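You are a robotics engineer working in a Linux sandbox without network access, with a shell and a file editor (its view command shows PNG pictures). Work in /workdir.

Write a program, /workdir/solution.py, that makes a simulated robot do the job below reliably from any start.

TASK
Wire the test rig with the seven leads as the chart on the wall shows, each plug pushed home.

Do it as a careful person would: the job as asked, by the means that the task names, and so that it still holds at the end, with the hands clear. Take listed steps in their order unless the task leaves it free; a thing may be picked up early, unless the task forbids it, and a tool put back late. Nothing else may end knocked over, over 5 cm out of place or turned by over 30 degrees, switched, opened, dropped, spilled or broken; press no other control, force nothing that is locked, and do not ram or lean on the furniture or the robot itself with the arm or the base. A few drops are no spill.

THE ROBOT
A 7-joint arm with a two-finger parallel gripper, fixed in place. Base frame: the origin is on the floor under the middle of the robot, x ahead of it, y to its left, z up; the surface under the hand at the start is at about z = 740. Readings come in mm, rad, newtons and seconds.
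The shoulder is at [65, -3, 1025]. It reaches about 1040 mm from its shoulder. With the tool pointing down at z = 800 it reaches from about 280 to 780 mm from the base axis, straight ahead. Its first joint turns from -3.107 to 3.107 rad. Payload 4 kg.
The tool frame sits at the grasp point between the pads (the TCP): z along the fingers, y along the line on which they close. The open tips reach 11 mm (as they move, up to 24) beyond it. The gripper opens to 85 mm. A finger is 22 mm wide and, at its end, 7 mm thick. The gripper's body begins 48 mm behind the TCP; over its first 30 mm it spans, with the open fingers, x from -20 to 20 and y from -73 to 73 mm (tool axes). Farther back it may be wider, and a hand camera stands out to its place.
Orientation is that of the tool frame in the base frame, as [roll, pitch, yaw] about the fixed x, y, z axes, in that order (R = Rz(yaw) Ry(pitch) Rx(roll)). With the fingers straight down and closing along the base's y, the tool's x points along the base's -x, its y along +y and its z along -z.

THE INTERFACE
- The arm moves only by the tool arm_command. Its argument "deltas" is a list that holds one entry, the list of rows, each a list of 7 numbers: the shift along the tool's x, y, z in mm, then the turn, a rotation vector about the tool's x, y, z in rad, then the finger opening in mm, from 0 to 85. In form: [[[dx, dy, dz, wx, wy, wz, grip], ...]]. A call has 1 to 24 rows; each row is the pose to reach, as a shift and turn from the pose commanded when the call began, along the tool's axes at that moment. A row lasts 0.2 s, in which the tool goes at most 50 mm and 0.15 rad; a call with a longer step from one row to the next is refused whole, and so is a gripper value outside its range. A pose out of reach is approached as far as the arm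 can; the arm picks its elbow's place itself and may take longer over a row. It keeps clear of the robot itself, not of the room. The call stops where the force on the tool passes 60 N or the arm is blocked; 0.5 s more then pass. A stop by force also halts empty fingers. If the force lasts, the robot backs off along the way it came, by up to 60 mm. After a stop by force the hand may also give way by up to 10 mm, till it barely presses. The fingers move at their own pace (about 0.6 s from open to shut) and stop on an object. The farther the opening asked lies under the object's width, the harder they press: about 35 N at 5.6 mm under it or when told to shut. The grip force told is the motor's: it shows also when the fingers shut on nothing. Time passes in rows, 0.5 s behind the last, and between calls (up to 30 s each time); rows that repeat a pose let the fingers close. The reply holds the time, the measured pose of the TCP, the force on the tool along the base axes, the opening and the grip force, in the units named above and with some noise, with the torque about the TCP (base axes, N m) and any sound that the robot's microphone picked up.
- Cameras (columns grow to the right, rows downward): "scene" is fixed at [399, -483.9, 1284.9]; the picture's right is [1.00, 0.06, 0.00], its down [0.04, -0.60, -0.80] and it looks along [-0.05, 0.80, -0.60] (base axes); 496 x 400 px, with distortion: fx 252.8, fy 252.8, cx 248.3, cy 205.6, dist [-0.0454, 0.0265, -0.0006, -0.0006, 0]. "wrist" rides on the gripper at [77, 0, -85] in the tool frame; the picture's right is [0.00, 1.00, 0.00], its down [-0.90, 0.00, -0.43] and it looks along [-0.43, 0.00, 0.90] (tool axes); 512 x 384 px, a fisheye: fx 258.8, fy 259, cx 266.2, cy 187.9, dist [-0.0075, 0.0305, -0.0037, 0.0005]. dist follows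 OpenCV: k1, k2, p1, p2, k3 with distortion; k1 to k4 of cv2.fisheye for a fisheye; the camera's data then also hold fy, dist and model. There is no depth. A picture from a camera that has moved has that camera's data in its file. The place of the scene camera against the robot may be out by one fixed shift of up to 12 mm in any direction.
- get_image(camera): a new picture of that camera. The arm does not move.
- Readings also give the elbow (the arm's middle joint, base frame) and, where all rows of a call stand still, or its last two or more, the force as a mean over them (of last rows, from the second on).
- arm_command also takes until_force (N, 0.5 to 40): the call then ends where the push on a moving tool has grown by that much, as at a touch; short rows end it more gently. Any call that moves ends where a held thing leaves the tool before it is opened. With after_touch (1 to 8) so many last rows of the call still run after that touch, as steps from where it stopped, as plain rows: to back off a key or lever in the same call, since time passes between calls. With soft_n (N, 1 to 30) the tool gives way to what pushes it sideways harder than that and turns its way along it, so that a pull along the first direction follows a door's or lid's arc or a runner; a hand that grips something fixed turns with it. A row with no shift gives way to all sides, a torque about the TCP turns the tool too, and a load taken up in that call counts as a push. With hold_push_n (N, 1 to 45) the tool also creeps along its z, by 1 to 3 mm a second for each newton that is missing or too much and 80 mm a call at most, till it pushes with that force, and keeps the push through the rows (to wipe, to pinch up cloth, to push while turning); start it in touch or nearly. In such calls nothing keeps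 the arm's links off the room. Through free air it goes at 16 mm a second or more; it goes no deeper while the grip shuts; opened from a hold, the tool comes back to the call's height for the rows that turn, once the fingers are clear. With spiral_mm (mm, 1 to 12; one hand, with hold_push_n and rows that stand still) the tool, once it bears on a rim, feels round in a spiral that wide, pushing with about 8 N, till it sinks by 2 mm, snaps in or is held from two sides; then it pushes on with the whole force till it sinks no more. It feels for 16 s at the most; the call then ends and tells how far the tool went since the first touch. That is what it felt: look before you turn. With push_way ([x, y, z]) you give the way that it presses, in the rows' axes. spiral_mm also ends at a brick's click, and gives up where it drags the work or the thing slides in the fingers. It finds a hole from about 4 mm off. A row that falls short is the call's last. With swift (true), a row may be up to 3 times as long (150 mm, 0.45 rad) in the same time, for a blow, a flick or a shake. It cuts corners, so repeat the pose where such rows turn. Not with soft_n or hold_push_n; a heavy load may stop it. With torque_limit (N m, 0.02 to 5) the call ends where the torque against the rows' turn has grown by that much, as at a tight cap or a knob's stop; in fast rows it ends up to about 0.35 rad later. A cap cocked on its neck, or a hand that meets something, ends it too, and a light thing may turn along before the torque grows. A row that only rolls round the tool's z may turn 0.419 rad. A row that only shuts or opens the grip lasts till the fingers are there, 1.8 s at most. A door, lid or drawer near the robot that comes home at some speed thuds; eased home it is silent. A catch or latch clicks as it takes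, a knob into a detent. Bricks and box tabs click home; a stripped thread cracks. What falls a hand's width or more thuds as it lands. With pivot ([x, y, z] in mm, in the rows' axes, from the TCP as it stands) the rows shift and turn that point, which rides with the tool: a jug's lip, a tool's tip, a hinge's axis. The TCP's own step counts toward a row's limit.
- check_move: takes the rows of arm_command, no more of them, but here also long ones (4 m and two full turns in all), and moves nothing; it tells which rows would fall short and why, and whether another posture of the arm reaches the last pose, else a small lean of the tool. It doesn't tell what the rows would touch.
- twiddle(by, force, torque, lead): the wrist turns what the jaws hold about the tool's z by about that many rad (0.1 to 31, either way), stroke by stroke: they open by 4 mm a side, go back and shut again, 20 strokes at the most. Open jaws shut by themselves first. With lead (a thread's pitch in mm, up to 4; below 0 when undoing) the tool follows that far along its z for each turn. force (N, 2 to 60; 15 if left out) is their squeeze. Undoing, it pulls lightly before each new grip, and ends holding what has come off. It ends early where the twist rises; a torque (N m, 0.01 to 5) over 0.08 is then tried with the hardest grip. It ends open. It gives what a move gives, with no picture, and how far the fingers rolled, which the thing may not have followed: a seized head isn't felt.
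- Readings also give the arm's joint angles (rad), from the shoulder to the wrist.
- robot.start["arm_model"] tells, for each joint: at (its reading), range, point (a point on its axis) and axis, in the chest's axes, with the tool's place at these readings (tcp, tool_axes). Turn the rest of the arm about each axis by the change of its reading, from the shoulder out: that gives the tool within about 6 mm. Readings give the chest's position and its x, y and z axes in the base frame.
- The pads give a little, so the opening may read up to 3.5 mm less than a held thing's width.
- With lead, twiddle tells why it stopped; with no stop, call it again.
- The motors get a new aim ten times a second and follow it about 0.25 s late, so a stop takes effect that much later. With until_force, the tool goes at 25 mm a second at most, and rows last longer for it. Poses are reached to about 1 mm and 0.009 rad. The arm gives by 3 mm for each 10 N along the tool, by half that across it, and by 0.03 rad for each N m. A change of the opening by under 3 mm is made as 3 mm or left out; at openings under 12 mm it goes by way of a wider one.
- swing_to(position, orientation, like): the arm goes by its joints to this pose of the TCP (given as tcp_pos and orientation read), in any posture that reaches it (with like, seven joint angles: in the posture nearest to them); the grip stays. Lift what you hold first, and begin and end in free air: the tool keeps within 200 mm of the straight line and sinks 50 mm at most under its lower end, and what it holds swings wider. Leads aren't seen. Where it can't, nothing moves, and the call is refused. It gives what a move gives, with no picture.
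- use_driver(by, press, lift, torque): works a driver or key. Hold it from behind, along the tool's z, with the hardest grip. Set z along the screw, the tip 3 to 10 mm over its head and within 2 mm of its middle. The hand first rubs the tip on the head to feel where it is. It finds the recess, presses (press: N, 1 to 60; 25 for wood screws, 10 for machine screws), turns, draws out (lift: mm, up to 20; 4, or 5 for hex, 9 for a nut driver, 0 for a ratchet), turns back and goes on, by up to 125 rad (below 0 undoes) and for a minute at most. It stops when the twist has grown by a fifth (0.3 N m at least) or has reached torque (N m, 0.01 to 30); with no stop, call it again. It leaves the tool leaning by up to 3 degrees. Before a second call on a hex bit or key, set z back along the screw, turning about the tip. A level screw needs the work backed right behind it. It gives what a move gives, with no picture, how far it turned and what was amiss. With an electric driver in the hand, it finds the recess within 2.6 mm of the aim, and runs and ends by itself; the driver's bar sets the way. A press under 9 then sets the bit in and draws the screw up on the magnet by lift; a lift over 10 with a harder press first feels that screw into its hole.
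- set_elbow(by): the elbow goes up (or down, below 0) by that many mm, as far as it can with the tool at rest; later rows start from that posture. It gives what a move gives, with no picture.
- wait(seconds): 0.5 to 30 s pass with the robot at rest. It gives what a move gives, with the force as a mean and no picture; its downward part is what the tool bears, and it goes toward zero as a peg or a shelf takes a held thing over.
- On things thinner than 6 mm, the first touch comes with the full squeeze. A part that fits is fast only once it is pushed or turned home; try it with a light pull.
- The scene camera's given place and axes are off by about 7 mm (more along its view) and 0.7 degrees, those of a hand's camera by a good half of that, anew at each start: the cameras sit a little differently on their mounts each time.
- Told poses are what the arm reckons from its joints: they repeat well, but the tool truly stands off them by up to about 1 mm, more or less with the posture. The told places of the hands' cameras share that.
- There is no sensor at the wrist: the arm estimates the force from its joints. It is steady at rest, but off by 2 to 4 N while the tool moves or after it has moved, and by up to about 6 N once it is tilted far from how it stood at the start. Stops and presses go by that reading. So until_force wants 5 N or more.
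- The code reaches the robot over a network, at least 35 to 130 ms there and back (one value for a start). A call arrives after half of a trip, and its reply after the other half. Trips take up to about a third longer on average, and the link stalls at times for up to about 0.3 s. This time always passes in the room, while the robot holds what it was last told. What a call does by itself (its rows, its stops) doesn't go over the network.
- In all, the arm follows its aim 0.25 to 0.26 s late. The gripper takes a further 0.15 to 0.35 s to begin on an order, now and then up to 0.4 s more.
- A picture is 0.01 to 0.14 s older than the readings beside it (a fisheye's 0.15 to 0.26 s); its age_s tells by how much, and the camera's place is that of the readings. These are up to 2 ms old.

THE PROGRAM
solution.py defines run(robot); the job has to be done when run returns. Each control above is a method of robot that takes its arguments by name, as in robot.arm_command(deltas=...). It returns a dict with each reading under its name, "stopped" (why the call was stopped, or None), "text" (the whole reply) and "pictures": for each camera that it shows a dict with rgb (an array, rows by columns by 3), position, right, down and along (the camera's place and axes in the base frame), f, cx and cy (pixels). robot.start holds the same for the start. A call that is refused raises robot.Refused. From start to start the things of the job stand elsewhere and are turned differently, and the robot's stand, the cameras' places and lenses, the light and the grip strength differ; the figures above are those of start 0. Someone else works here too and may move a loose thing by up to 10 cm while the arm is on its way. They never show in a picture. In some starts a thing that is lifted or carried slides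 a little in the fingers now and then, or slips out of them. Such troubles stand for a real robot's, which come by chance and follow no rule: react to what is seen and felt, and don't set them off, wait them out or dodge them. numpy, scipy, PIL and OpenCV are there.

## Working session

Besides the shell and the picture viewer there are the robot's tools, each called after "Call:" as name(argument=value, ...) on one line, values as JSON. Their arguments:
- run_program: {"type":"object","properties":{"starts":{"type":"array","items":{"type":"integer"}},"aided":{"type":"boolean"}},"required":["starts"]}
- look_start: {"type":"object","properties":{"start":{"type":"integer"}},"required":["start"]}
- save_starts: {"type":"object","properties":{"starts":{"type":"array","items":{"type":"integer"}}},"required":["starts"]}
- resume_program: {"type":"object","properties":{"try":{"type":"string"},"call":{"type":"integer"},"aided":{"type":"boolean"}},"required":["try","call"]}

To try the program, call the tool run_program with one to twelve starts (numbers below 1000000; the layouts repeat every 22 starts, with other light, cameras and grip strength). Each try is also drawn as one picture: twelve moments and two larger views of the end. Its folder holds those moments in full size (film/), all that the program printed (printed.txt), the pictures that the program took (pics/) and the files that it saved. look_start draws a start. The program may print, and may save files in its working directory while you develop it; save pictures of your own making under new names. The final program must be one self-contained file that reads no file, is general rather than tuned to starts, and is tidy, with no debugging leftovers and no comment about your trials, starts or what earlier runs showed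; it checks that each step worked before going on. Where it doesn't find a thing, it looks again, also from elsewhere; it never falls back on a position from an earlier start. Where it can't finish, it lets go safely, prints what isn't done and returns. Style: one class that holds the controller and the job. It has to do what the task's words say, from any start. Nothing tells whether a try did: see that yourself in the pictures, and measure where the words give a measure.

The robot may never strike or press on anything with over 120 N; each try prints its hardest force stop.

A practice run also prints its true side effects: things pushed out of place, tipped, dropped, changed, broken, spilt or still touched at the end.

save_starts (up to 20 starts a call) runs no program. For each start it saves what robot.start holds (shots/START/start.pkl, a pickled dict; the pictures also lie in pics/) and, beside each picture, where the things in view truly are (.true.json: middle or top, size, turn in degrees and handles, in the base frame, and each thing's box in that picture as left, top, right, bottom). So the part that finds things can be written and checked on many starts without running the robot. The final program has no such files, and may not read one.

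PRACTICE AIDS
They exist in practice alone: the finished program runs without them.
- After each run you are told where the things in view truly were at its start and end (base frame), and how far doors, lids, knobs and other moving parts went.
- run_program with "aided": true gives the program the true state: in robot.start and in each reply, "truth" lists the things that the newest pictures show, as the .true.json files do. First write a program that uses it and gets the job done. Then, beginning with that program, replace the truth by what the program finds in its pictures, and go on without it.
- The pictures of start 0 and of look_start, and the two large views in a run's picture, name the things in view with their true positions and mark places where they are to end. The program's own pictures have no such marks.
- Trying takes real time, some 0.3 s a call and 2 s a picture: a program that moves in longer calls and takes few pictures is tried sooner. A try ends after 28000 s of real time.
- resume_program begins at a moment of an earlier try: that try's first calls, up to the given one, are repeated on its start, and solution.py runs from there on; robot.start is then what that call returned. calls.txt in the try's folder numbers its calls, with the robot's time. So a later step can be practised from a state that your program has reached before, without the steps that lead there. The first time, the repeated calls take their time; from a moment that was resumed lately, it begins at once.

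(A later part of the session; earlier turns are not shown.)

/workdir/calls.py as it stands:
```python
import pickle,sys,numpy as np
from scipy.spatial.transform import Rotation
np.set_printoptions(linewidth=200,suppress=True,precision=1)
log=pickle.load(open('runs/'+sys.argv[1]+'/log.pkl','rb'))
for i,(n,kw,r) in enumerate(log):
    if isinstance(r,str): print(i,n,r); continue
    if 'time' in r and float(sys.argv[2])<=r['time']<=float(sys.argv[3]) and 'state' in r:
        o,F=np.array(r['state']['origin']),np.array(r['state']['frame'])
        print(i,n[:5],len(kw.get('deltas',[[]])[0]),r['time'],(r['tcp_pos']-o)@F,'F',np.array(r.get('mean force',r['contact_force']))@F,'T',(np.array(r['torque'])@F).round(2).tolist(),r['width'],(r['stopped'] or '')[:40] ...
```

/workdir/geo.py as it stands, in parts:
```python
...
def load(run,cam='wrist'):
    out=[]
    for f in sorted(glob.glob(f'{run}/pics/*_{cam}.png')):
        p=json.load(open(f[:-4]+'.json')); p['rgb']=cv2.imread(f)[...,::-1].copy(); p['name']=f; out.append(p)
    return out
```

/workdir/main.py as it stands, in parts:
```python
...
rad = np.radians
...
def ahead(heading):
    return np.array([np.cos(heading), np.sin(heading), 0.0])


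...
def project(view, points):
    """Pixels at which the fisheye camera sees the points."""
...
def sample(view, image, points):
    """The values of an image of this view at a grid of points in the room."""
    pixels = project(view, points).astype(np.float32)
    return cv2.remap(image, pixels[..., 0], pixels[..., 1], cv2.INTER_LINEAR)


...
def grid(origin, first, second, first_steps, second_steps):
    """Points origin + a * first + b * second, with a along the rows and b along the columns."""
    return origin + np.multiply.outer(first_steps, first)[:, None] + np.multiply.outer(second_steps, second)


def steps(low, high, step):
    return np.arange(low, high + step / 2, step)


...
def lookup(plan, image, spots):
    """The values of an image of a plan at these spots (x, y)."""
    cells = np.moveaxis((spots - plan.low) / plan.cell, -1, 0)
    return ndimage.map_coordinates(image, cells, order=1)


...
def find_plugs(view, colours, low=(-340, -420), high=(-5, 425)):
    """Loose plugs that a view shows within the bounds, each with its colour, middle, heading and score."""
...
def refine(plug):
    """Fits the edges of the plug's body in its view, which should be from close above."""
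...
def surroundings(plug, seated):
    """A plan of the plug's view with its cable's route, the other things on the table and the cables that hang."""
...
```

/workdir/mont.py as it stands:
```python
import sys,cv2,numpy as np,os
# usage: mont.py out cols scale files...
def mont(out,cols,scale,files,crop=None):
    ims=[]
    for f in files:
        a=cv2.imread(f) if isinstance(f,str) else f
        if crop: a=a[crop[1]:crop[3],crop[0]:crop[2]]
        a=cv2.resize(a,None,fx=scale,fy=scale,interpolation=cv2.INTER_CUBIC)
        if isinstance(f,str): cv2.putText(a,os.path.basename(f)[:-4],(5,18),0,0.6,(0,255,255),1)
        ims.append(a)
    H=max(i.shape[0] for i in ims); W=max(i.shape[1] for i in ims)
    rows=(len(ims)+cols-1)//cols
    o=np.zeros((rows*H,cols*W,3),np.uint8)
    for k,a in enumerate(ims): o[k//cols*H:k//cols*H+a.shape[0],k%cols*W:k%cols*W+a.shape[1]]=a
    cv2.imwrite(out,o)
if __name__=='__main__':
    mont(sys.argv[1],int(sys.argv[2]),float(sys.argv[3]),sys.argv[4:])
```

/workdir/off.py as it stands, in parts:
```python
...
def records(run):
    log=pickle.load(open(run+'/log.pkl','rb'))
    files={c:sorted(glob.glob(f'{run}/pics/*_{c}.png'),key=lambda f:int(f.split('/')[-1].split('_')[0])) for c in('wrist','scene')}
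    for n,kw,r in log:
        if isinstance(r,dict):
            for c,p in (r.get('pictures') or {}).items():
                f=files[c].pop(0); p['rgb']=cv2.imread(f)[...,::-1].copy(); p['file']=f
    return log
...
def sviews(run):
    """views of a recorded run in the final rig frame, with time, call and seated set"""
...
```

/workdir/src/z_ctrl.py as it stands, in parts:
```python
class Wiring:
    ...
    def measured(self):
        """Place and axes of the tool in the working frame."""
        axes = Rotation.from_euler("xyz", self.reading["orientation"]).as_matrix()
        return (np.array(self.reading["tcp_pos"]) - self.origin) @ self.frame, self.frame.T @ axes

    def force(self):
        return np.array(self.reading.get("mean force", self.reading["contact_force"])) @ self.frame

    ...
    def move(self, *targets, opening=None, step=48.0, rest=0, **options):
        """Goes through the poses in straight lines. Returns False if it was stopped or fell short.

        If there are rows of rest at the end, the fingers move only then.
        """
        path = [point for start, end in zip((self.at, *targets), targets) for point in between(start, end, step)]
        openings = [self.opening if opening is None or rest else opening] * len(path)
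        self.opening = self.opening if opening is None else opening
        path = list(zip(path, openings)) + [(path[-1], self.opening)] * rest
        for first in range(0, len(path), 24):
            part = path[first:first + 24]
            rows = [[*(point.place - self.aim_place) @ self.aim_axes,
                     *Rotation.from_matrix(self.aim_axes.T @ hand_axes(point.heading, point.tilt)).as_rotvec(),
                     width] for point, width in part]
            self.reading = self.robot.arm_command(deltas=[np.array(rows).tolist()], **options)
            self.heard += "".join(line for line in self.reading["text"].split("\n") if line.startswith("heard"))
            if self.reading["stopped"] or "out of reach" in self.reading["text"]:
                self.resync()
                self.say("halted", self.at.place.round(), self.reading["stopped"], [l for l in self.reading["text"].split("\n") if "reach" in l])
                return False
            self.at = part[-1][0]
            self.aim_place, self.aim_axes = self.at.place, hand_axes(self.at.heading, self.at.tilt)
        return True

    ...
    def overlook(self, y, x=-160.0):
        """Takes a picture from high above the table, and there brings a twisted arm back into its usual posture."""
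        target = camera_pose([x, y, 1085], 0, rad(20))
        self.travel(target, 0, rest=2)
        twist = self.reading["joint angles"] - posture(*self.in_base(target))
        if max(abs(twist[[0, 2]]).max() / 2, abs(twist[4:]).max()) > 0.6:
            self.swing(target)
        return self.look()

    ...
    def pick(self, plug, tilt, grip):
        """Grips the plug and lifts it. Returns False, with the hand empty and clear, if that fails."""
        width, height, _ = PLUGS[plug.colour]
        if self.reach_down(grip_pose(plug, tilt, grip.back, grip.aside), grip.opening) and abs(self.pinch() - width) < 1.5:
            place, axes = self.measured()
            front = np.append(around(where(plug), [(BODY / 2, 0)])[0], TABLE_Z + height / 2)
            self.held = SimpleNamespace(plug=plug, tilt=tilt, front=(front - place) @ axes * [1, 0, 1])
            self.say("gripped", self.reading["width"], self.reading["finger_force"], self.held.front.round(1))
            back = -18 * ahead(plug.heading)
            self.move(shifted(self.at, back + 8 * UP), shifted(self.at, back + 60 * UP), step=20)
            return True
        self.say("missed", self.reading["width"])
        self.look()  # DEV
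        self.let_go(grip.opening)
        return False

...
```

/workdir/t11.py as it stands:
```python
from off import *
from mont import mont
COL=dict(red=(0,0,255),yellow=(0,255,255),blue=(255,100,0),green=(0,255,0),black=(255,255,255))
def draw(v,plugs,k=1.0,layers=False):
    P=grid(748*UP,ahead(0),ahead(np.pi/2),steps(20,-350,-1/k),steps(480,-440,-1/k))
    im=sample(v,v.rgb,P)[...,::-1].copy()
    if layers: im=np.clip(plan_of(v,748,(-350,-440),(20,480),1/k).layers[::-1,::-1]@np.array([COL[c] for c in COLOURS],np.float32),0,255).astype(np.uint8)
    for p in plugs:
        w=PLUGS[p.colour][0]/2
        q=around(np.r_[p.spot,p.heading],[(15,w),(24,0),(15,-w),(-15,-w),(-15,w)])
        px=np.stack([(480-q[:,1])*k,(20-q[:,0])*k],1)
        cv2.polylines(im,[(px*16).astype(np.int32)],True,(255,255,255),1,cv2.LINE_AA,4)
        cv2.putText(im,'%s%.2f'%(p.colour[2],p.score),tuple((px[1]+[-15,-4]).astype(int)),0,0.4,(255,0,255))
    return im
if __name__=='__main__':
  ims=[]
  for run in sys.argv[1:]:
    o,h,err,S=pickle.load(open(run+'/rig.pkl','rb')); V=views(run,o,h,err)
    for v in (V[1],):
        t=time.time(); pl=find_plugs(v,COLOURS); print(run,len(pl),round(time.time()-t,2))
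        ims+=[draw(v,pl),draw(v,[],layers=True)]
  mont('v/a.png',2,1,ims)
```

View /workdir/v/a.png

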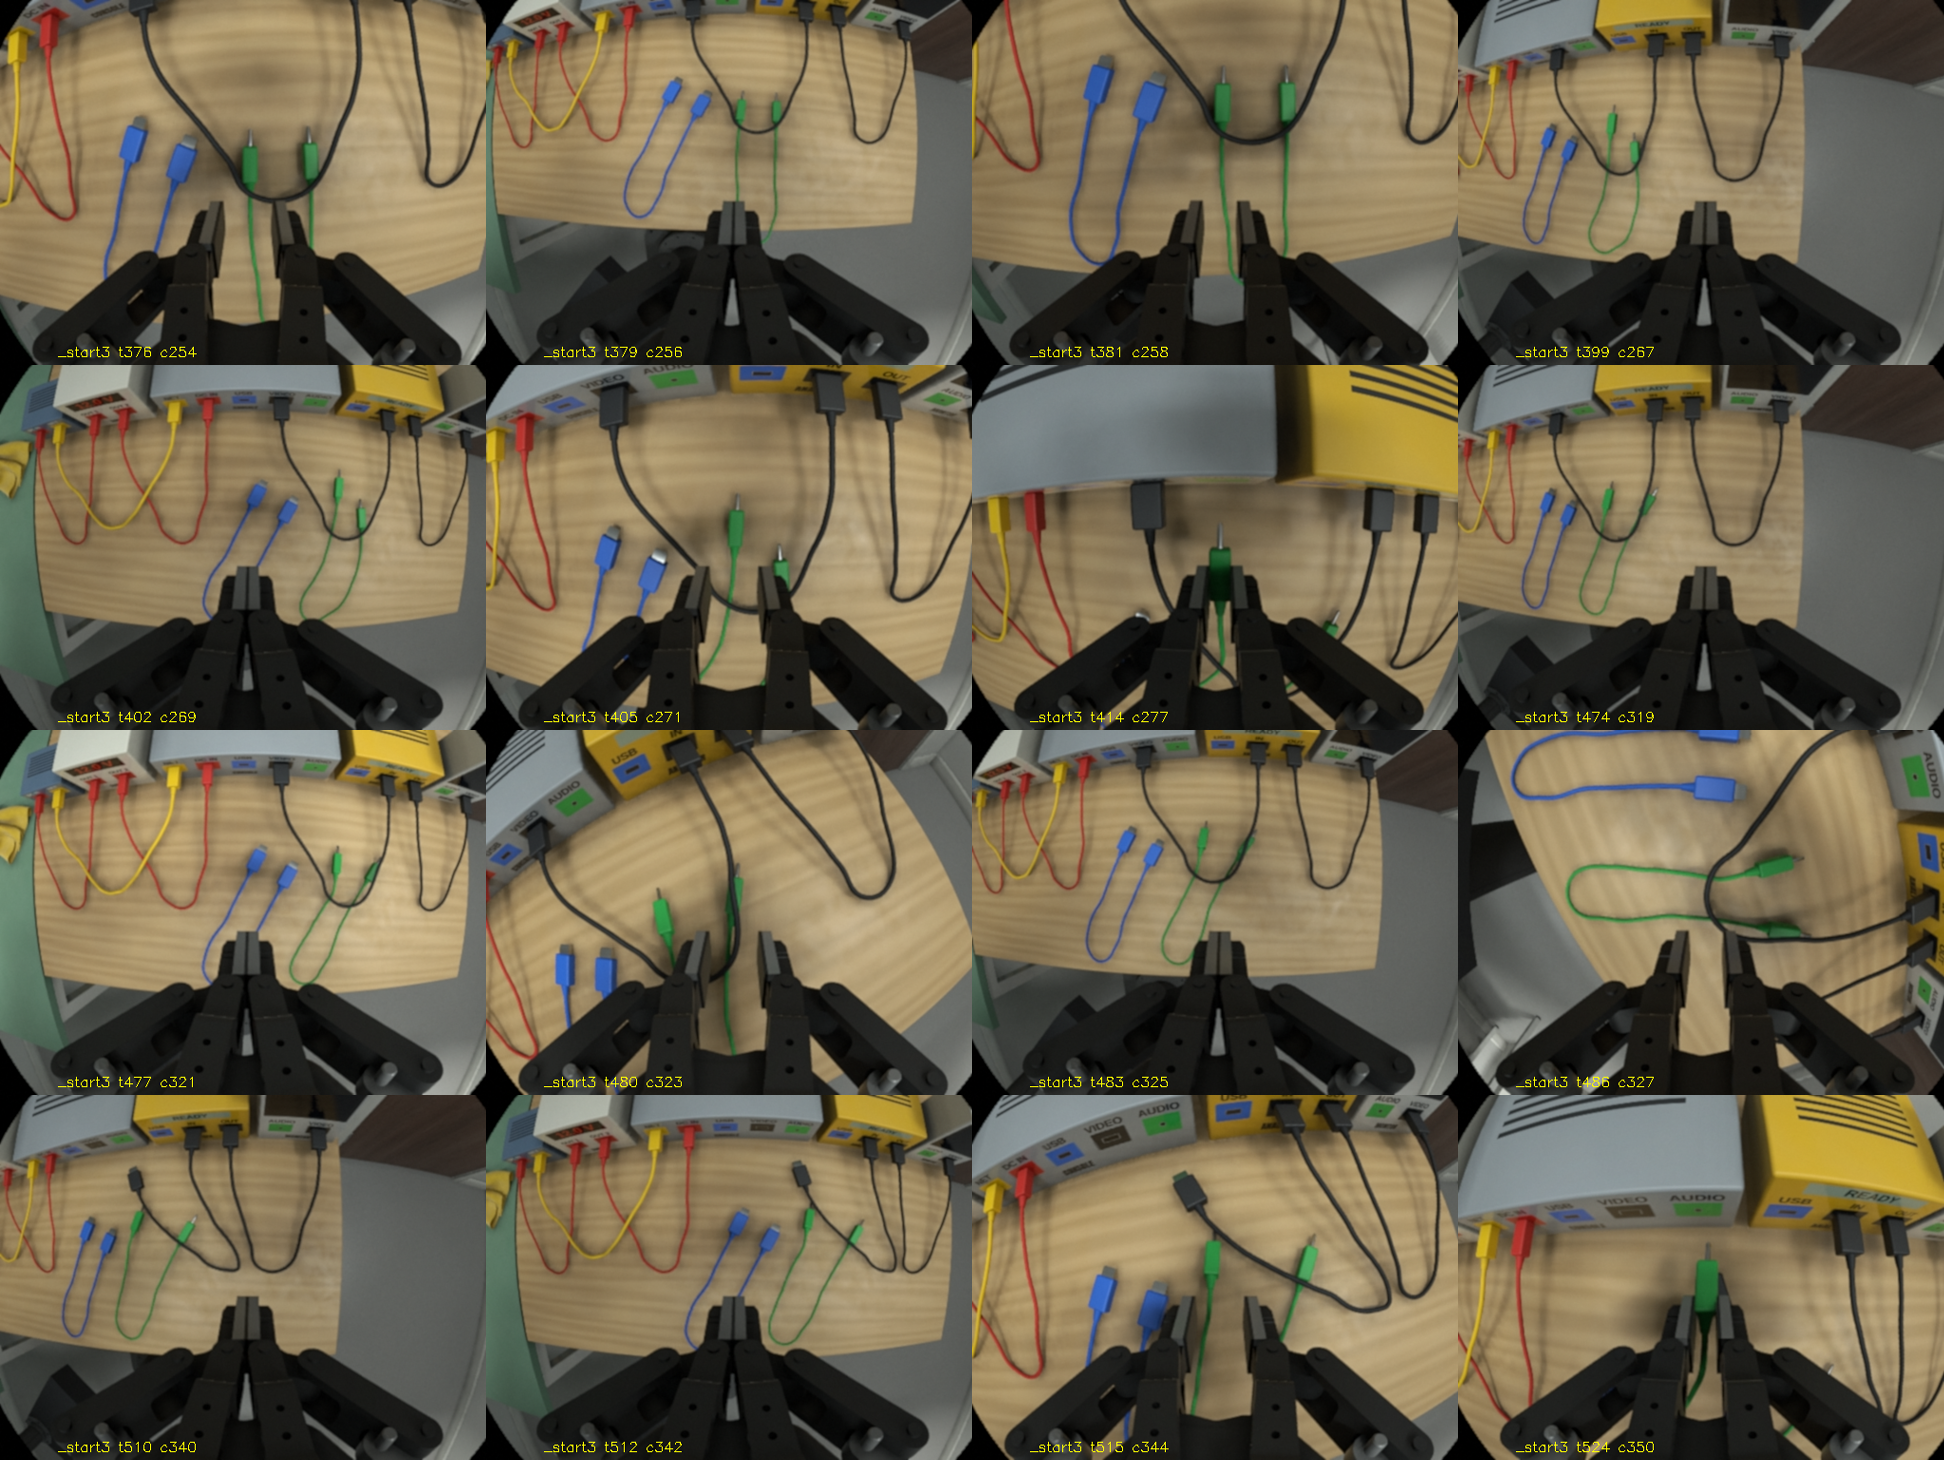

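```bash
cd /workdir && cat > truth.py <<'EOF'
import pickle,sys,numpy as np
np.set_printoptions(linewidth=200,suppress=True,precision=1)
log=pickle.load(open('runs/'+sys.argv[1]+'/log.pkl','rb')); t=0
for i,(n,kw,r) in enumerate(log):
    if isinstance(r,str): continue
    t=r.get('time',t)
    if 'tcp_pos' in r: tcp=r['tcp_pos']
    if n=='get_image' and float(sys.argv[2])<=t<=float(sys.argv[3]):
        o,F=np.array(r['state']['origin']),np.array(r['state']['frame']); h=np.degrees(np.arctan2(F[1,0],F[0,0]))
        print(i,t,'tcp',(tcp-o)@F,*[('%s %s'%((x['centre']-o)@F,{k:(round(v+90-h) if k.startswith('turn') else v) for k,v in x.items() if k not in('name','centre','box')})) for x in r['truth'] if sys.argv[4] in x['name'] and 'plug' in x['name']])
EOF
python3 truth.py 014_start3 400 720 green | cut -c1-260 | head -30; python3 truth.py 014_start13 160 350 blue | cut -c1-260 | head -20; python3 -c "
import pickle
log=pickle.load(open('/workdir/runs/014_start3/log.pkl','rb'))
print([ (t['name']) for t in log[277][2]['truth']]); print(log[277][2]['truth'][1])"
```

```text
269 402.2 tcp [-203.3    0.3  979.8]
271 405.1 tcp [-141.6 -124.5  839.5]
277 414.1 tcp [-61.9 -86.  826.5]
319 474.7 tcp [-203.  -269.6  979. ]
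321 477.0 tcp [-203.1    0.3  979. ]
323 480.0 tcp [-189.9 -159.5  825.5]
325 483.4 tcp [-236.  -149.6  979.2]
327 486.7 tcp [-193.2 -133.   841.4]
340 510.4 tcp [-206.  -272.6  981. ]
342 512.7 tcp [-204.4   -2.5  978. ]
344 515.9 tcp [-175.7 -101.2  825.4]
350 524.5 tcp [-81.5 -92.3 819.7]
393 589.9 tcp [-202.6 -269.8  978.6]
395 592.3 tcp [-202.9   -0.2  978.7]
397 595.5 tcp [-187.  -153.6  825.7]
400 600.1 tcp [-154.2 -174.7  773.1]
404 605.6 tcp [-236.  -152.1  978. ]
406 608.1 tcp [-186.4 -162.8  839.7]
415 624.0 tcp [-203.2 -270.6  977.9]
417 626.4 tcp [-203.8    0.1  978.5]
419 629.4 tcp [-222.3 -124.2  824.5]
425 639.8 tcp [ -69.7 -315.   818.7]
434 651.3 tcp [ -74.7 -315.4  862.2]
436 654.9 tcp [-203.5   -0.6  978.5]
438 658.7 tcp [-140.3 -139.2  837.9]
444 668.7 tcp [-62.3 -87.6 823.7]
81 163.6 tcp [-203.2   -0.1  979.3] [-121.8   37.1  747. ] {'size': [18.0, 12.0, 49.0], 'yaw': -130.0, 'tilt': 87, 'foot_top_z': [740.0, 754.0]} [-154.8    6.2  746. ] {'size': [18.0, 12.0, 49.0], 'yaw': -129.0, 'tilt': 90, 'foot_top_z': [740.0, 752.0]}
83 166.9 tcp [-204.2  270.8  978.7] [-121.8   37.1  747. ] {'size': [18.0, 12.0, 49.0], 'yaw': -130.0, 'tilt': 87, 'foot_top_z': [740.0, 754.0]} [-154.8    6.2  746. ] {'size': [18.0, 12.0, 49.0], 'yaw': -129.0, 'tilt': 90, 'foot_top_z': [740.0, 752.0]}
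85 171.0 tcp [-141.1   54.9  839.6] [-121.8   37.1  747. ] {'size': [18.0, 12.0, 49.0], 'yaw': -130.0, 'tilt': 87, 'foot_top_z': [740.0, 754.0]} [-154.8    6.2  746. ] {'size': [18.0, 12.0, 49.0], 'yaw': -129.0, 'tilt': 90, 'foot_top_z': [740.0, 752.0]}
91 181.1 tcp [-57.1   9.9 825.8] [-48.8  10.1 801. ] {'size': [18.0, 12.0, 49.0], 'yaw': -90.0, 'tilt': 88, 'foot_top_z': [794.0, 808.0]} [-128.8  -25.9  746. ] {'size': [18.0, 12.0, 49.0], 'yaw': -102.0, 'tilt': 90, 'foot_top_z': [740.0, 752.0]}
149 269.1 tcp [-203.6  269.6  978.4] [-130.8   48.1  746. ] {'size': [18.0, 12.0, 49.0], 'yaw': -126.0, 'tilt': 90, 'foot_top_z': [740.0, 752.0]} [-126.8  -56.9  746. ] {'size': [18.0, 12.0, 49.0], 'yaw': -131.0, 'tilt': 90, 'foot_top_z': [740.0, 752.0]}
151 272.1 tcp [-203.6   -0.5  978.7] [-130.8   48.1  746. ] {'size': [18.0, 12.0, 49.0], 'yaw': -126.0, 'tilt': 90, 'foot_top_z': [740.0, 752.0]} [-126.8  -56.9  746. ] {'size': [18.0, 12.0, 49.0], 'yaw': -131.0, 'tilt': 90, 'foot_top_z': [740.0, 752.0]}
153 275.9 tcp [-203.3 -270.3  978.6] [-130.8   48.1  746. ] {'size': [18.0, 12.0, 49.0], 'yaw': -126.0, 'tilt': 90, 'foot_top_z': [740.0, 752.0]} [-126.8  -56.9  746. ] {'size': [18.0, 12.0, 49.0], 'yaw': -131.0, 'tilt': 90, 'foot_top_z': [740.0, 752.0]}
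155 280.5 tcp [-144.   -40.2  838.9] [-130.8   48.1  746. ] {'size': [18.0, 12.0, 49.0], 'yaw': -126.0, 'tilt': 90, 'foot_top_z': [740.0, 752.0]} [-126.8  -56.9  746. ] {'size': [18.0, 12.0, 49.0], 'yaw': -131.0, 'tilt': 90, 'foot_top_z': [740.0, 752.0]}
161 290.7 tcp [ -64.7 -150.6  824.6] [-79.8  40.1 747. ] {'size': [18.0, 12.0, 49.0], 'yaw': -57.0, 'tilt': 88, 'foot_top_z': [740.0, 754.0]} [ -48.9 -150.9  799. ] {'size': [18.0, 12.0, 49.0], 'yaw': -89.0, 'tilt': 90, 'foot_top_z': [793.0, 806.0]}
171 304.3 tcp [ -49.9 -149.   877.8] [-78.8  39.1 747. ] {'size': [18.0, 12.0, 49.0], 'yaw': -54.0, 'tilt': 87, 'foot_top_z': [740.0, 754.0]} [ -15.9 -151.   780. ] {'size': [18.0, 12.0, 49.0], 'yaw': -90.0, 'tilt': 89, 'foot_top_z': [774.0, 787.0]}
173 308.0 tcp [-202.6   -0.1  978.5] [-78.8  39.1 747. ] {'size': [18.0, 12.0, 49.0], 'yaw': -54.0, 'tilt': 87, 'foot_top_z': [740.0, 754.0]} [ -15.9 -151.   780. ] {'size': [18.0, 12.0, 49.0], 'yaw': -90.0, 'tilt': 89, 'foot_top_z': [774.0, 787.0]}
175 311.8 tcp [-122.    10.2  824.7] [-78.8  39.1 747. ] {'size': [18.0, 12.0, 49.0], 'yaw': -54.0, 'tilt': 87, 'foot_top_z': [740.0, 754.0]} [ -15.9 -151.   780. ] {'size': [18.0, 12.0, 49.0], 'yaw': -90.0, 'tilt': 89, 'foot_top_z': [774.0, 787.0]}
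181 322.3 tcp [-63.2   9.5 823.5] [-46.8   9.1 800. ] {'size': [18.0, 12.0, 49.0], 'yaw': -89.0, 'tilt': 89, 'foot_top_z': [794.0, 807.0]} [ -15.9 -151.   780. ] {'size': [18.0, 12.0, 49.0], 'yaw': -91.0, 'tilt': 89, 'foot_top_z': [774.0, 786.0]}
190 334.4 tcp [-75.3  10.  865.8] [-15.8   9.  780. ] {'size': [18.0, 12.0, 49.0], 'yaw': -90.0, 'tilt': 89, 'foot_top_z': [774.0, 787.0]} [ -15.9 -151.   780. ] {'size': [18.0, 12.0, 49.0], 'yaw': -91.0, 'tilt': 90, 'foot_top_z': [774.0, 786.0]}
193 347.2 tcp [-203.4  270.7  978.5] [-15.8   9.  780. ] {'size': [18.0, 12.0, 49.0], 'yaw': -90.0, 'tilt': 89, 'foot_top_z': [774.0, 787.0]} [ -15.9 -151.   780. ] {'size': [18.0, 12.0, 49.0], 'yaw': -91.0, 'tilt': 90, 'foot_top_z': [774.0, 786.0]}
['red power lead', 'red power plug', 'red power plug', 'yellow network lead', 'yellow network plug', 'yellow network plug', 'red power lead', 'red power plug', 'red power plug', 'blue usb lead', 'blue usb plug', 'blue usb plug', 'black video lead', 'black video plug', 'black video plug', 'green audio lead']
{'name': 'red power plug', 'centre': [295.0, 652.0, 780.0], 'size': [13.0, 13.0, 50.0], 'yaw': -45.0, 'tilt': 91, 'foot_top_z': [773.0, 787.0]}
```

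```bash
cd /workdir && cat > held.py <<'EOF'
# held.py run t0 t1: enlarged crops of the held plug
from off import *
from mont import mont
ims=[]; a=sys.argv[1:]
for run,t0,t1 in zip(a[::3],a[1::3],a[2::3]):
    t=0;w=0;f=0
    for i,(n,kw,r) in enumerate(records(glob.glob('runs/'+run)[0])):
        if isinstance(r,dict) and 'time' in r: t=r['time']; w=r['width']; f=r['finger_force']
        if n=='get_image' and float(t0)<=t<=float(t1) and w>9 and f>15:
            p=r['pictures']['wrist']; c=int(p['cx'])
            im=cv2.resize(p['rgb'][140:270,c-32:c+32,::-1],None,fx=3,fy=3,interpolation=cv2.INTER_CUBIC); im=(255*(im/255)**0.7).astype(np.uint8)
            cv2.putText(im,'%s t%d'%(run[9:],t),(3,12),0,0.45,(0,255,255)); ims.append(im)
mont('v/a.png',10,1,ims); print(len(ims))
EOF
python3 held.py 014_start3 400 1100 014_start13 160 500 014_start13 560 650
```

```text
19
```

View /workdir/v/a.png

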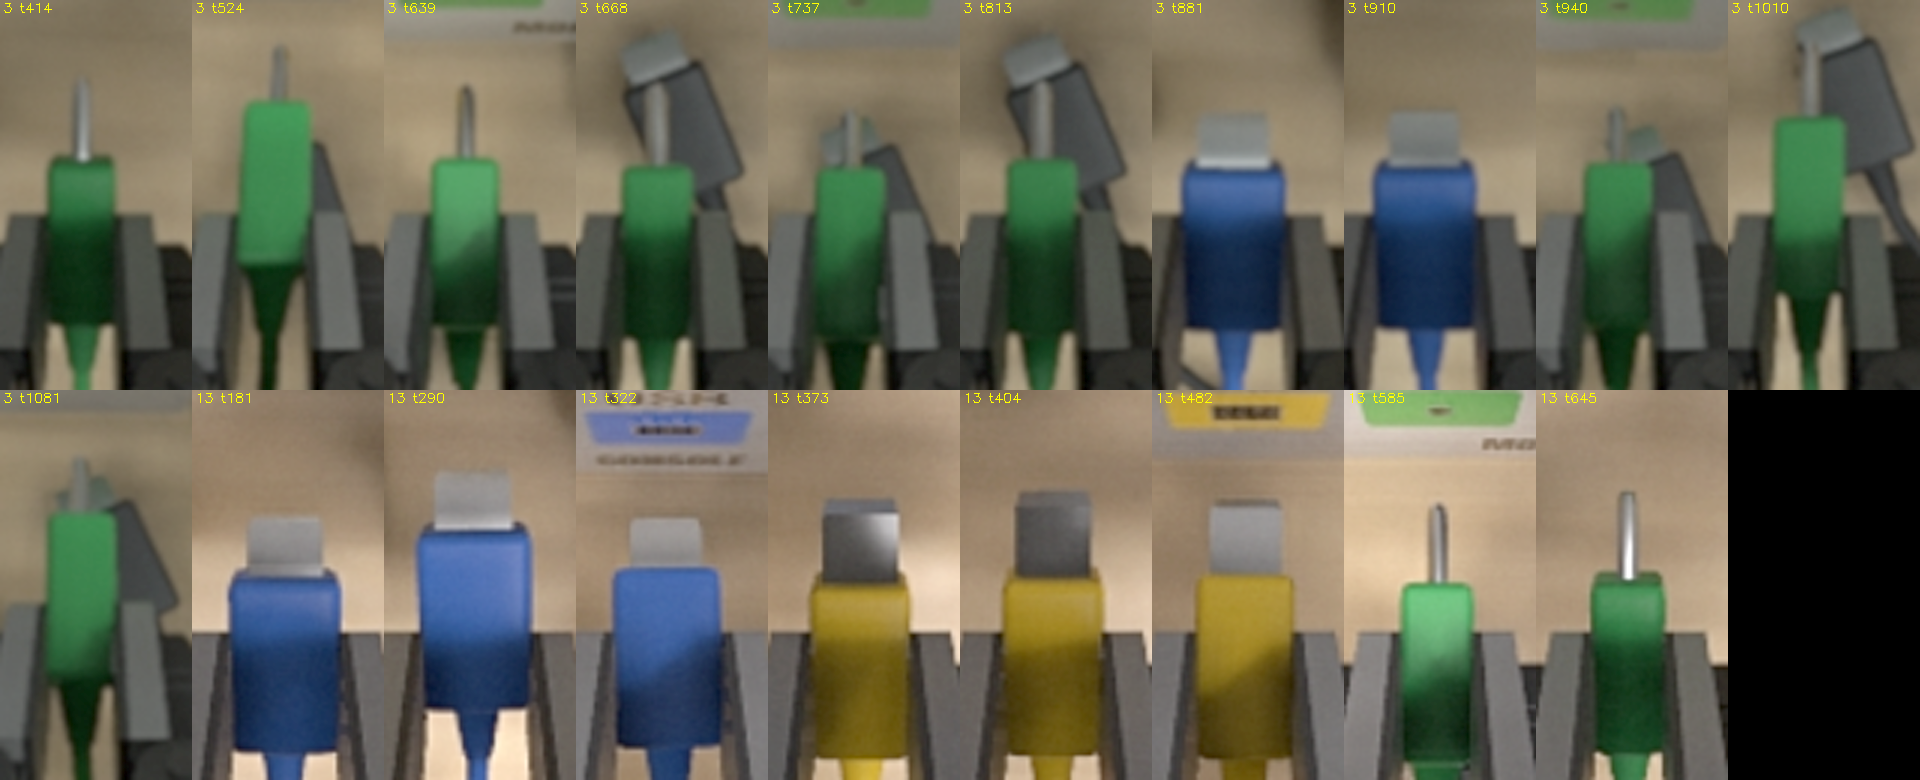

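```bash
cd /workdir && python3 - <<'EOF'
from off import *
from mont import mont
V=sviews('runs/014_start3'); ims=[]
for t,spot,h in ((376,(-159,-107),-5),(405,(-116,-125),-6),(480,(-123,-118),-10),(515,(-122,-106),-16),(629,(-173,-145),-24),(658,(-129,-117),59),(727,(-138,-132),65),(803,(-147,-149),66),(930,(-153,-165),67),(3278,(-190,-330),91)):
    v=min(V,key=lambda v:abs(v.t-t-0.5))
    P=grid(np.r_[spot,749],ahead(rad(h)),ahead(rad(h+90)),steps(38,-32,-1/7),steps(14,-14,-1/7))
    px=project(v,P).astype(np.float32); im=cv2.remap(v.rgb,px[...,0],px[...,1],cv2.INTER_CUBIC)[...,::-1].copy(); cv2.putText(im,'t%d'%v.t,(3,12),0,0.45,(0,255,255)); ims.append(im)
top=np.hstack(ims); ims=[]
for t in (414,524,639,668,737,813,940,1010,3215,3288):
    v=min([v for v in V if v.place[2]<1020 and 9<v.opening<14],key=lambda v:abs(v.t-t)); c=int(v.centre[0])
    im=cv2.resize(v.rgb[145:215,c-14:c+14,::-1],(197,492),interpolation=cv2.INTER_CUBIC); im=(255*(im/255)**0.8).astype(np.uint8); cv2.putText(im,'t%d'%v.t,(3,12),0,0.45,(0,255,255)); ims.append(im)
cv2.imwrite('v/a.png',np.vstack([top,np.hstack(ims)]))
log=pickle.load(open('runs/014_start3/log.pkl','rb'))
for i in range(277,290):
    n,kw,r=log[i]
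    if n!='arm_command': continue
    F=np.array(r['state']['frame']); ax=F.T@Rotation.from_euler('xyz',r['orientation']).as_matrix()
    print(i,'tilt %.1f yaw %.1f roll %.1f'%tuple(np.degrees([np.arctan2(ax[2,0],-ax[2,2]),np.arctan2(ax[0,1],-ax[1,1]),np.arcsin(ax[2,1])])),(np.array(r.get('mean force',r['contact_force']))@F).round(),(np.array(r['torque'])@F).round(2),np.round(r['joint angles'],2))
EOF
```

```text
278 tilt 15.2 yaw 0.0 roll -0.0 [-2. -0. -0.] [-0.11 -0.39 -0.03] [ 0.33  0.84 -0.27  1.47  0.22  0.6   0.12]
279 tilt 14.5 yaw -0.0 roll 0.0 [-8. -0.  1.] [-0.08 -0.18  0.04] [ 0.35  0.87 -0.27  1.4   0.22  0.66  0.12]
280 tilt 14.0 yaw 0.1 roll -0.1 [-15.   1.   1.] [-0.24 -0.11  0.08] [ 0.35  0.87 -0.27  1.38  0.22  0.68  0.13]
281 tilt 13.5 yaw -0.1 roll -0.1 [-20.   1.   3.] [-0.1  -0.11  0.01] [ 0.35  0.88 -0.27  1.37  0.22  0.7   0.12]
282 tilt 13.1 yaw -0.0 roll -0.2 [-28.   2.   3.] [-0.06 -0.13 -0.01] [ 0.35  0.88 -0.27  1.36  0.22  0.71  0.13]
283 tilt 12.6 yaw -0.1 roll -0.3 [-28.   1.   1.] [-0.08 -0.08 -0.02] [ 0.36  0.89 -0.27  1.34  0.22  0.73  0.13]
284 tilt 11.8 yaw -0.1 roll -0.3 [-27.   0.  -1.] [-0.09 -0.01  0.08] [ 0.36  0.89 -0.27  1.32  0.22  0.75  0.13]
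285 tilt 11.1 yaw -0.1 roll -0.3 [-27.  -1.  -1.] [-0.09  0.01  0.18] [ 0.37  0.9  -0.27  1.31  0.22  0.78  0.13]
286 tilt 10.6 yaw -0.1 roll -0.3 [-27.  -1.  -1.] [-0.09  0.05  0.12] [ 0.37  0.91 -0.27  1.29  0.22  0.79  0.12]
287 tilt 17.3 yaw -0.0 roll 0.3 [ 23.  -4. -11.] [ 0.07 -0.86  0.09] [ 0.34  0.85 -0.27  1.46  0.22  0.57  0.12]
288 tilt 15.0 yaw 0.0 roll 0.0 [-1. -2. -1.] [ 0.29 -0.37 -0.08] [ 0.34  0.84 -0.27  1.47  0.22  0.6   0.12]
289 tilt 13.4 yaw 0.0 roll -0.2 [-22.  -1.   6.] [0.05 0.12 0.12] [ 0.35  0.87 -0.27  1.4   0.22  0.67  0.13]
```

View /workdir/v/a.png

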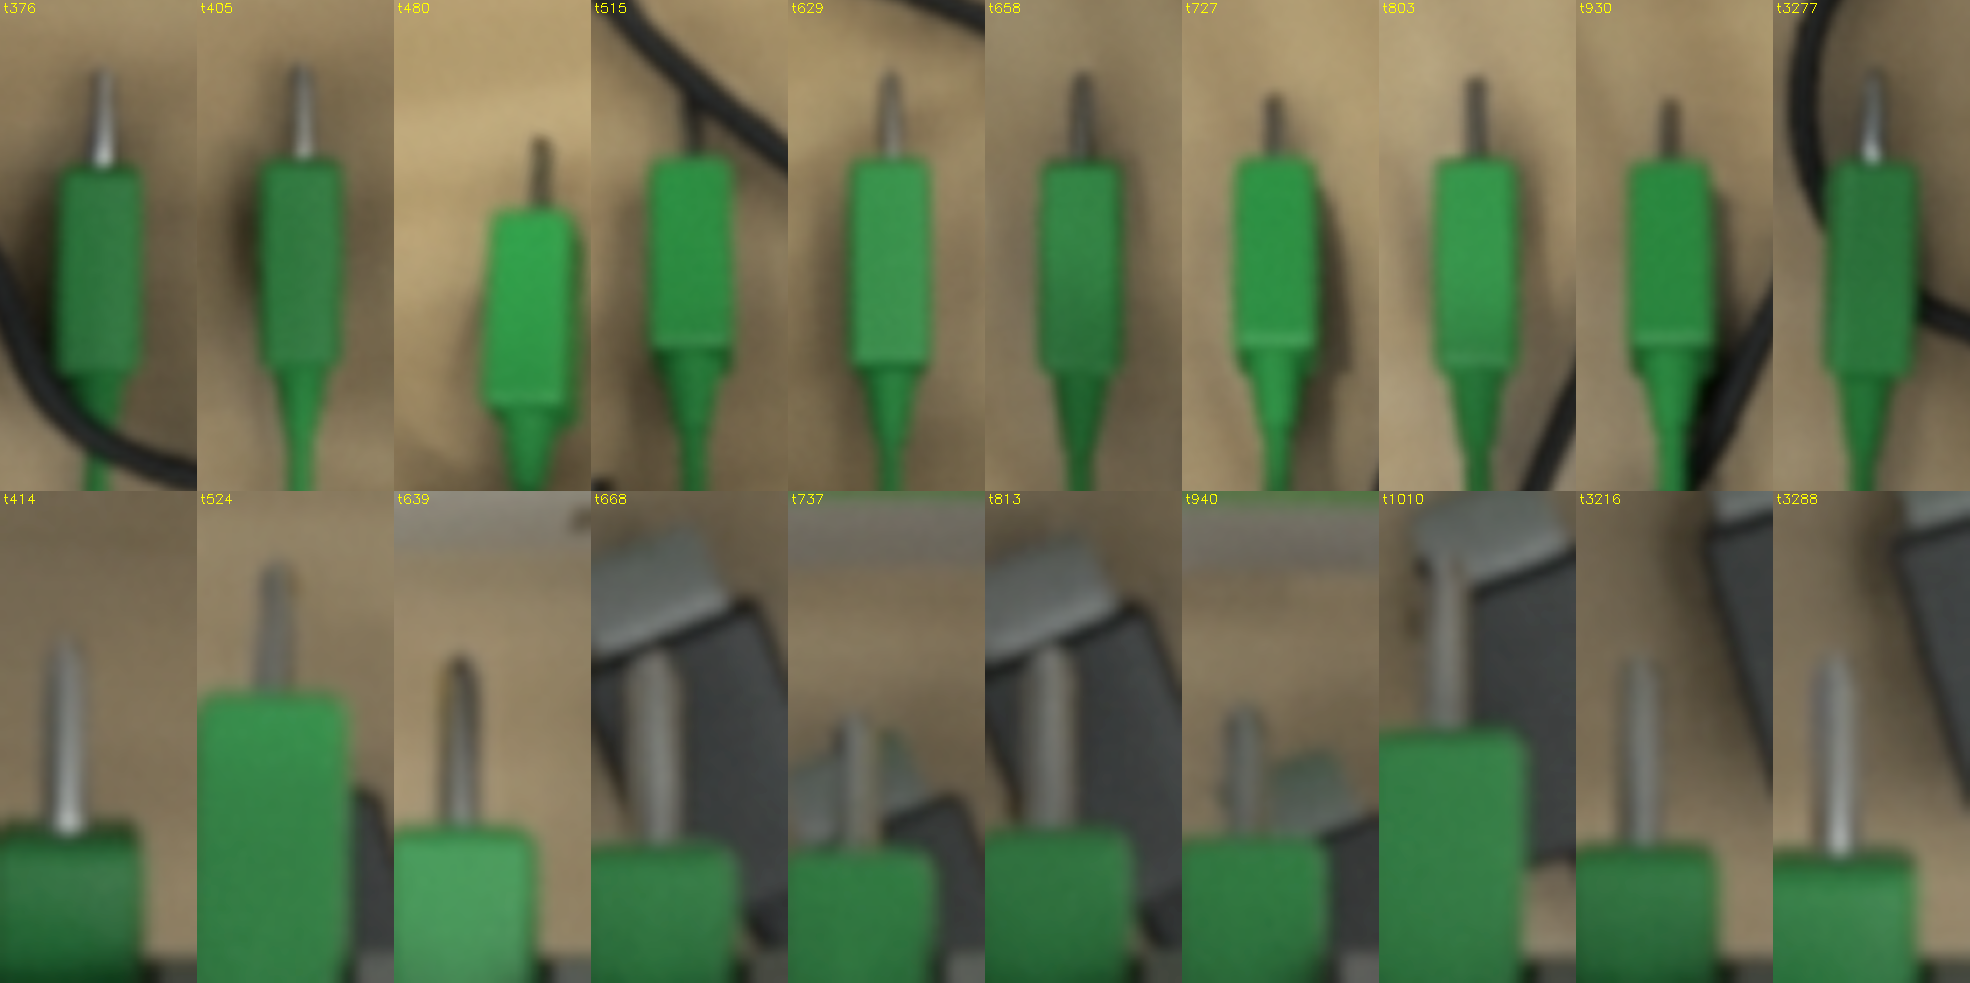

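```bash
cd /workdir && python3 calls.py 014_start3 486 511 | cut -c1-150; python3 - <<'EOF'
from t11 import *
V=sviews('runs/014_start3'); v=[v for v in V if v.call==325][0]
ims=[]
for p in find_plugs(v,['green']):
    p=refine(p); print(p.spot,np.degrees(p.heading),p.score); plan=surroundings(p,v.seated)
    k=2.0; c=np.array([-170,-150]); P=grid(np.r_[c,744],ahead(0),ahead(np.pi/2),steps(100,-140,-1/k),steps(100,-100,-1/k))
    px=lambda q:np.stack([(100-(q[:,1]-c[1]))*k,(100-(q[:,0]-c[0]))*k],1).astype(np.int32)
    for im in (sample(v,v.rgb,P)[...,::-1].copy(), cv2.cvtColor((255*lookup(plan,plan.cable,P[...,:2])).astype(np.uint8),cv2.COLOR_GRAY2BGR)):
        cv2.polylines(im,[px(plan.route)],False,(255,0,255)); ims.append(im)
a=np.hstack(ims)
V=sviews('runs/014_start13'); ims=[]
for t in (100,500,518,521,551,1092):
    v=min([v for v in V if v.place[1]>200],key=lambda v:abs(v.t-t)); k=3; c=np.array([-160,360])
    P=grid(np.r_[c,748],ahead(0),ahead(np.pi/2),steps(50,-60,-1/k),steps(50,-39,-1/k)); im=sample(v,v.rgb,P)[...,::-1].copy(); cv2.putText(im,'t%d'%v.t,(3,12),0,0.45,(0,255,255)); ims.append(im)
b=np.hstack(ims); w=min(a.shape[1],b.shape[1])
cv2.imwrite('v/a.png',np.vstack([a[:,:w],b[:,:w]]))
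EOF
```

```text
326 arm_c 11 486.7 [-193.2 -133.   841.4] F [ 0.2 -1.2  0. ] T [0.11, -0.18, 0.09] 18.0  
328 arm_c 2 487.7 [-193.1 -131.6  820.8] F [-0.6 -0.2  0.5] T [-0.04, -0.3, -0.05] 18.0  
329 arm_c 2 490.4 [-190.9 -126.9  765.9] F [-1.3 -1.3  0.2] T [0.15, -0.28, -0.08] 18.0  
330 arm_c 4 492.2 [-190.8 -127.1  766.2] F [-0.6 -0.3 -0.3] T [-0.14, -0.18, -0.14] 3.2  
331 arm_c 4 496.6 [-198.9 -116.9  789.3] F [ 3.7 -2.3 -1.7] T [0.1, -0.27, 0.26] 3.2 stopped in row 4: the force on the tool  
332 arm_c 1 497.9 [-198.5 -116.9  769.8] F [ 4.3 -2.2  0.3] T [0.1, -0.17, 0.09] 3.2  
333 arm_c 4 499.7 [-201.3 -116.9  768.3] F [ 0.7 -1.4  0.4] T [0.01, -0.44, 0.09] 18.4  
334 arm_c 3 500.8 [-199.9 -120.2  843.5] F [ 7.7  1.9 -4.5] T [0.06, -0.13, -0.01] 19.2  
335 arm_c 12 503.1 [-175.1 -157.5  893.7] F [ 7.8  5.  -5.7] T [0.04, -0.38, 0.22] 18.4 stopped in row 6: the force on the tool  
336 arm_c 4 505.0 [-176.2 -158.8  893.6] F [ 2.3  1.4 -3. ] T [0.25, -0.31, 0.05] 28.4  
337 arm_c 3 506.3 [-193.7 -173.   967. ] F [-0.5 -1.1 -1.1] T [0.11, -0.01, 0.06] 28.4  
338 arm_c 1 507.1 [-193.6 -173.3  981. ] F [-1.4 -0.7 -1.2] T [-0.02, -0.36, -0.09] 28.4  
339 arm_c 8 510.4 [-206.  -272.6  981. ] F [-1.  -1.1 -0. ] T [0.11, -0.25, -0.08] 0.0  
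[-132.7 -122.1] -10.999999999999977 1.3875471499646403
[-142.5 -181.5] -29.999999999999993 0.9177797502176658
```

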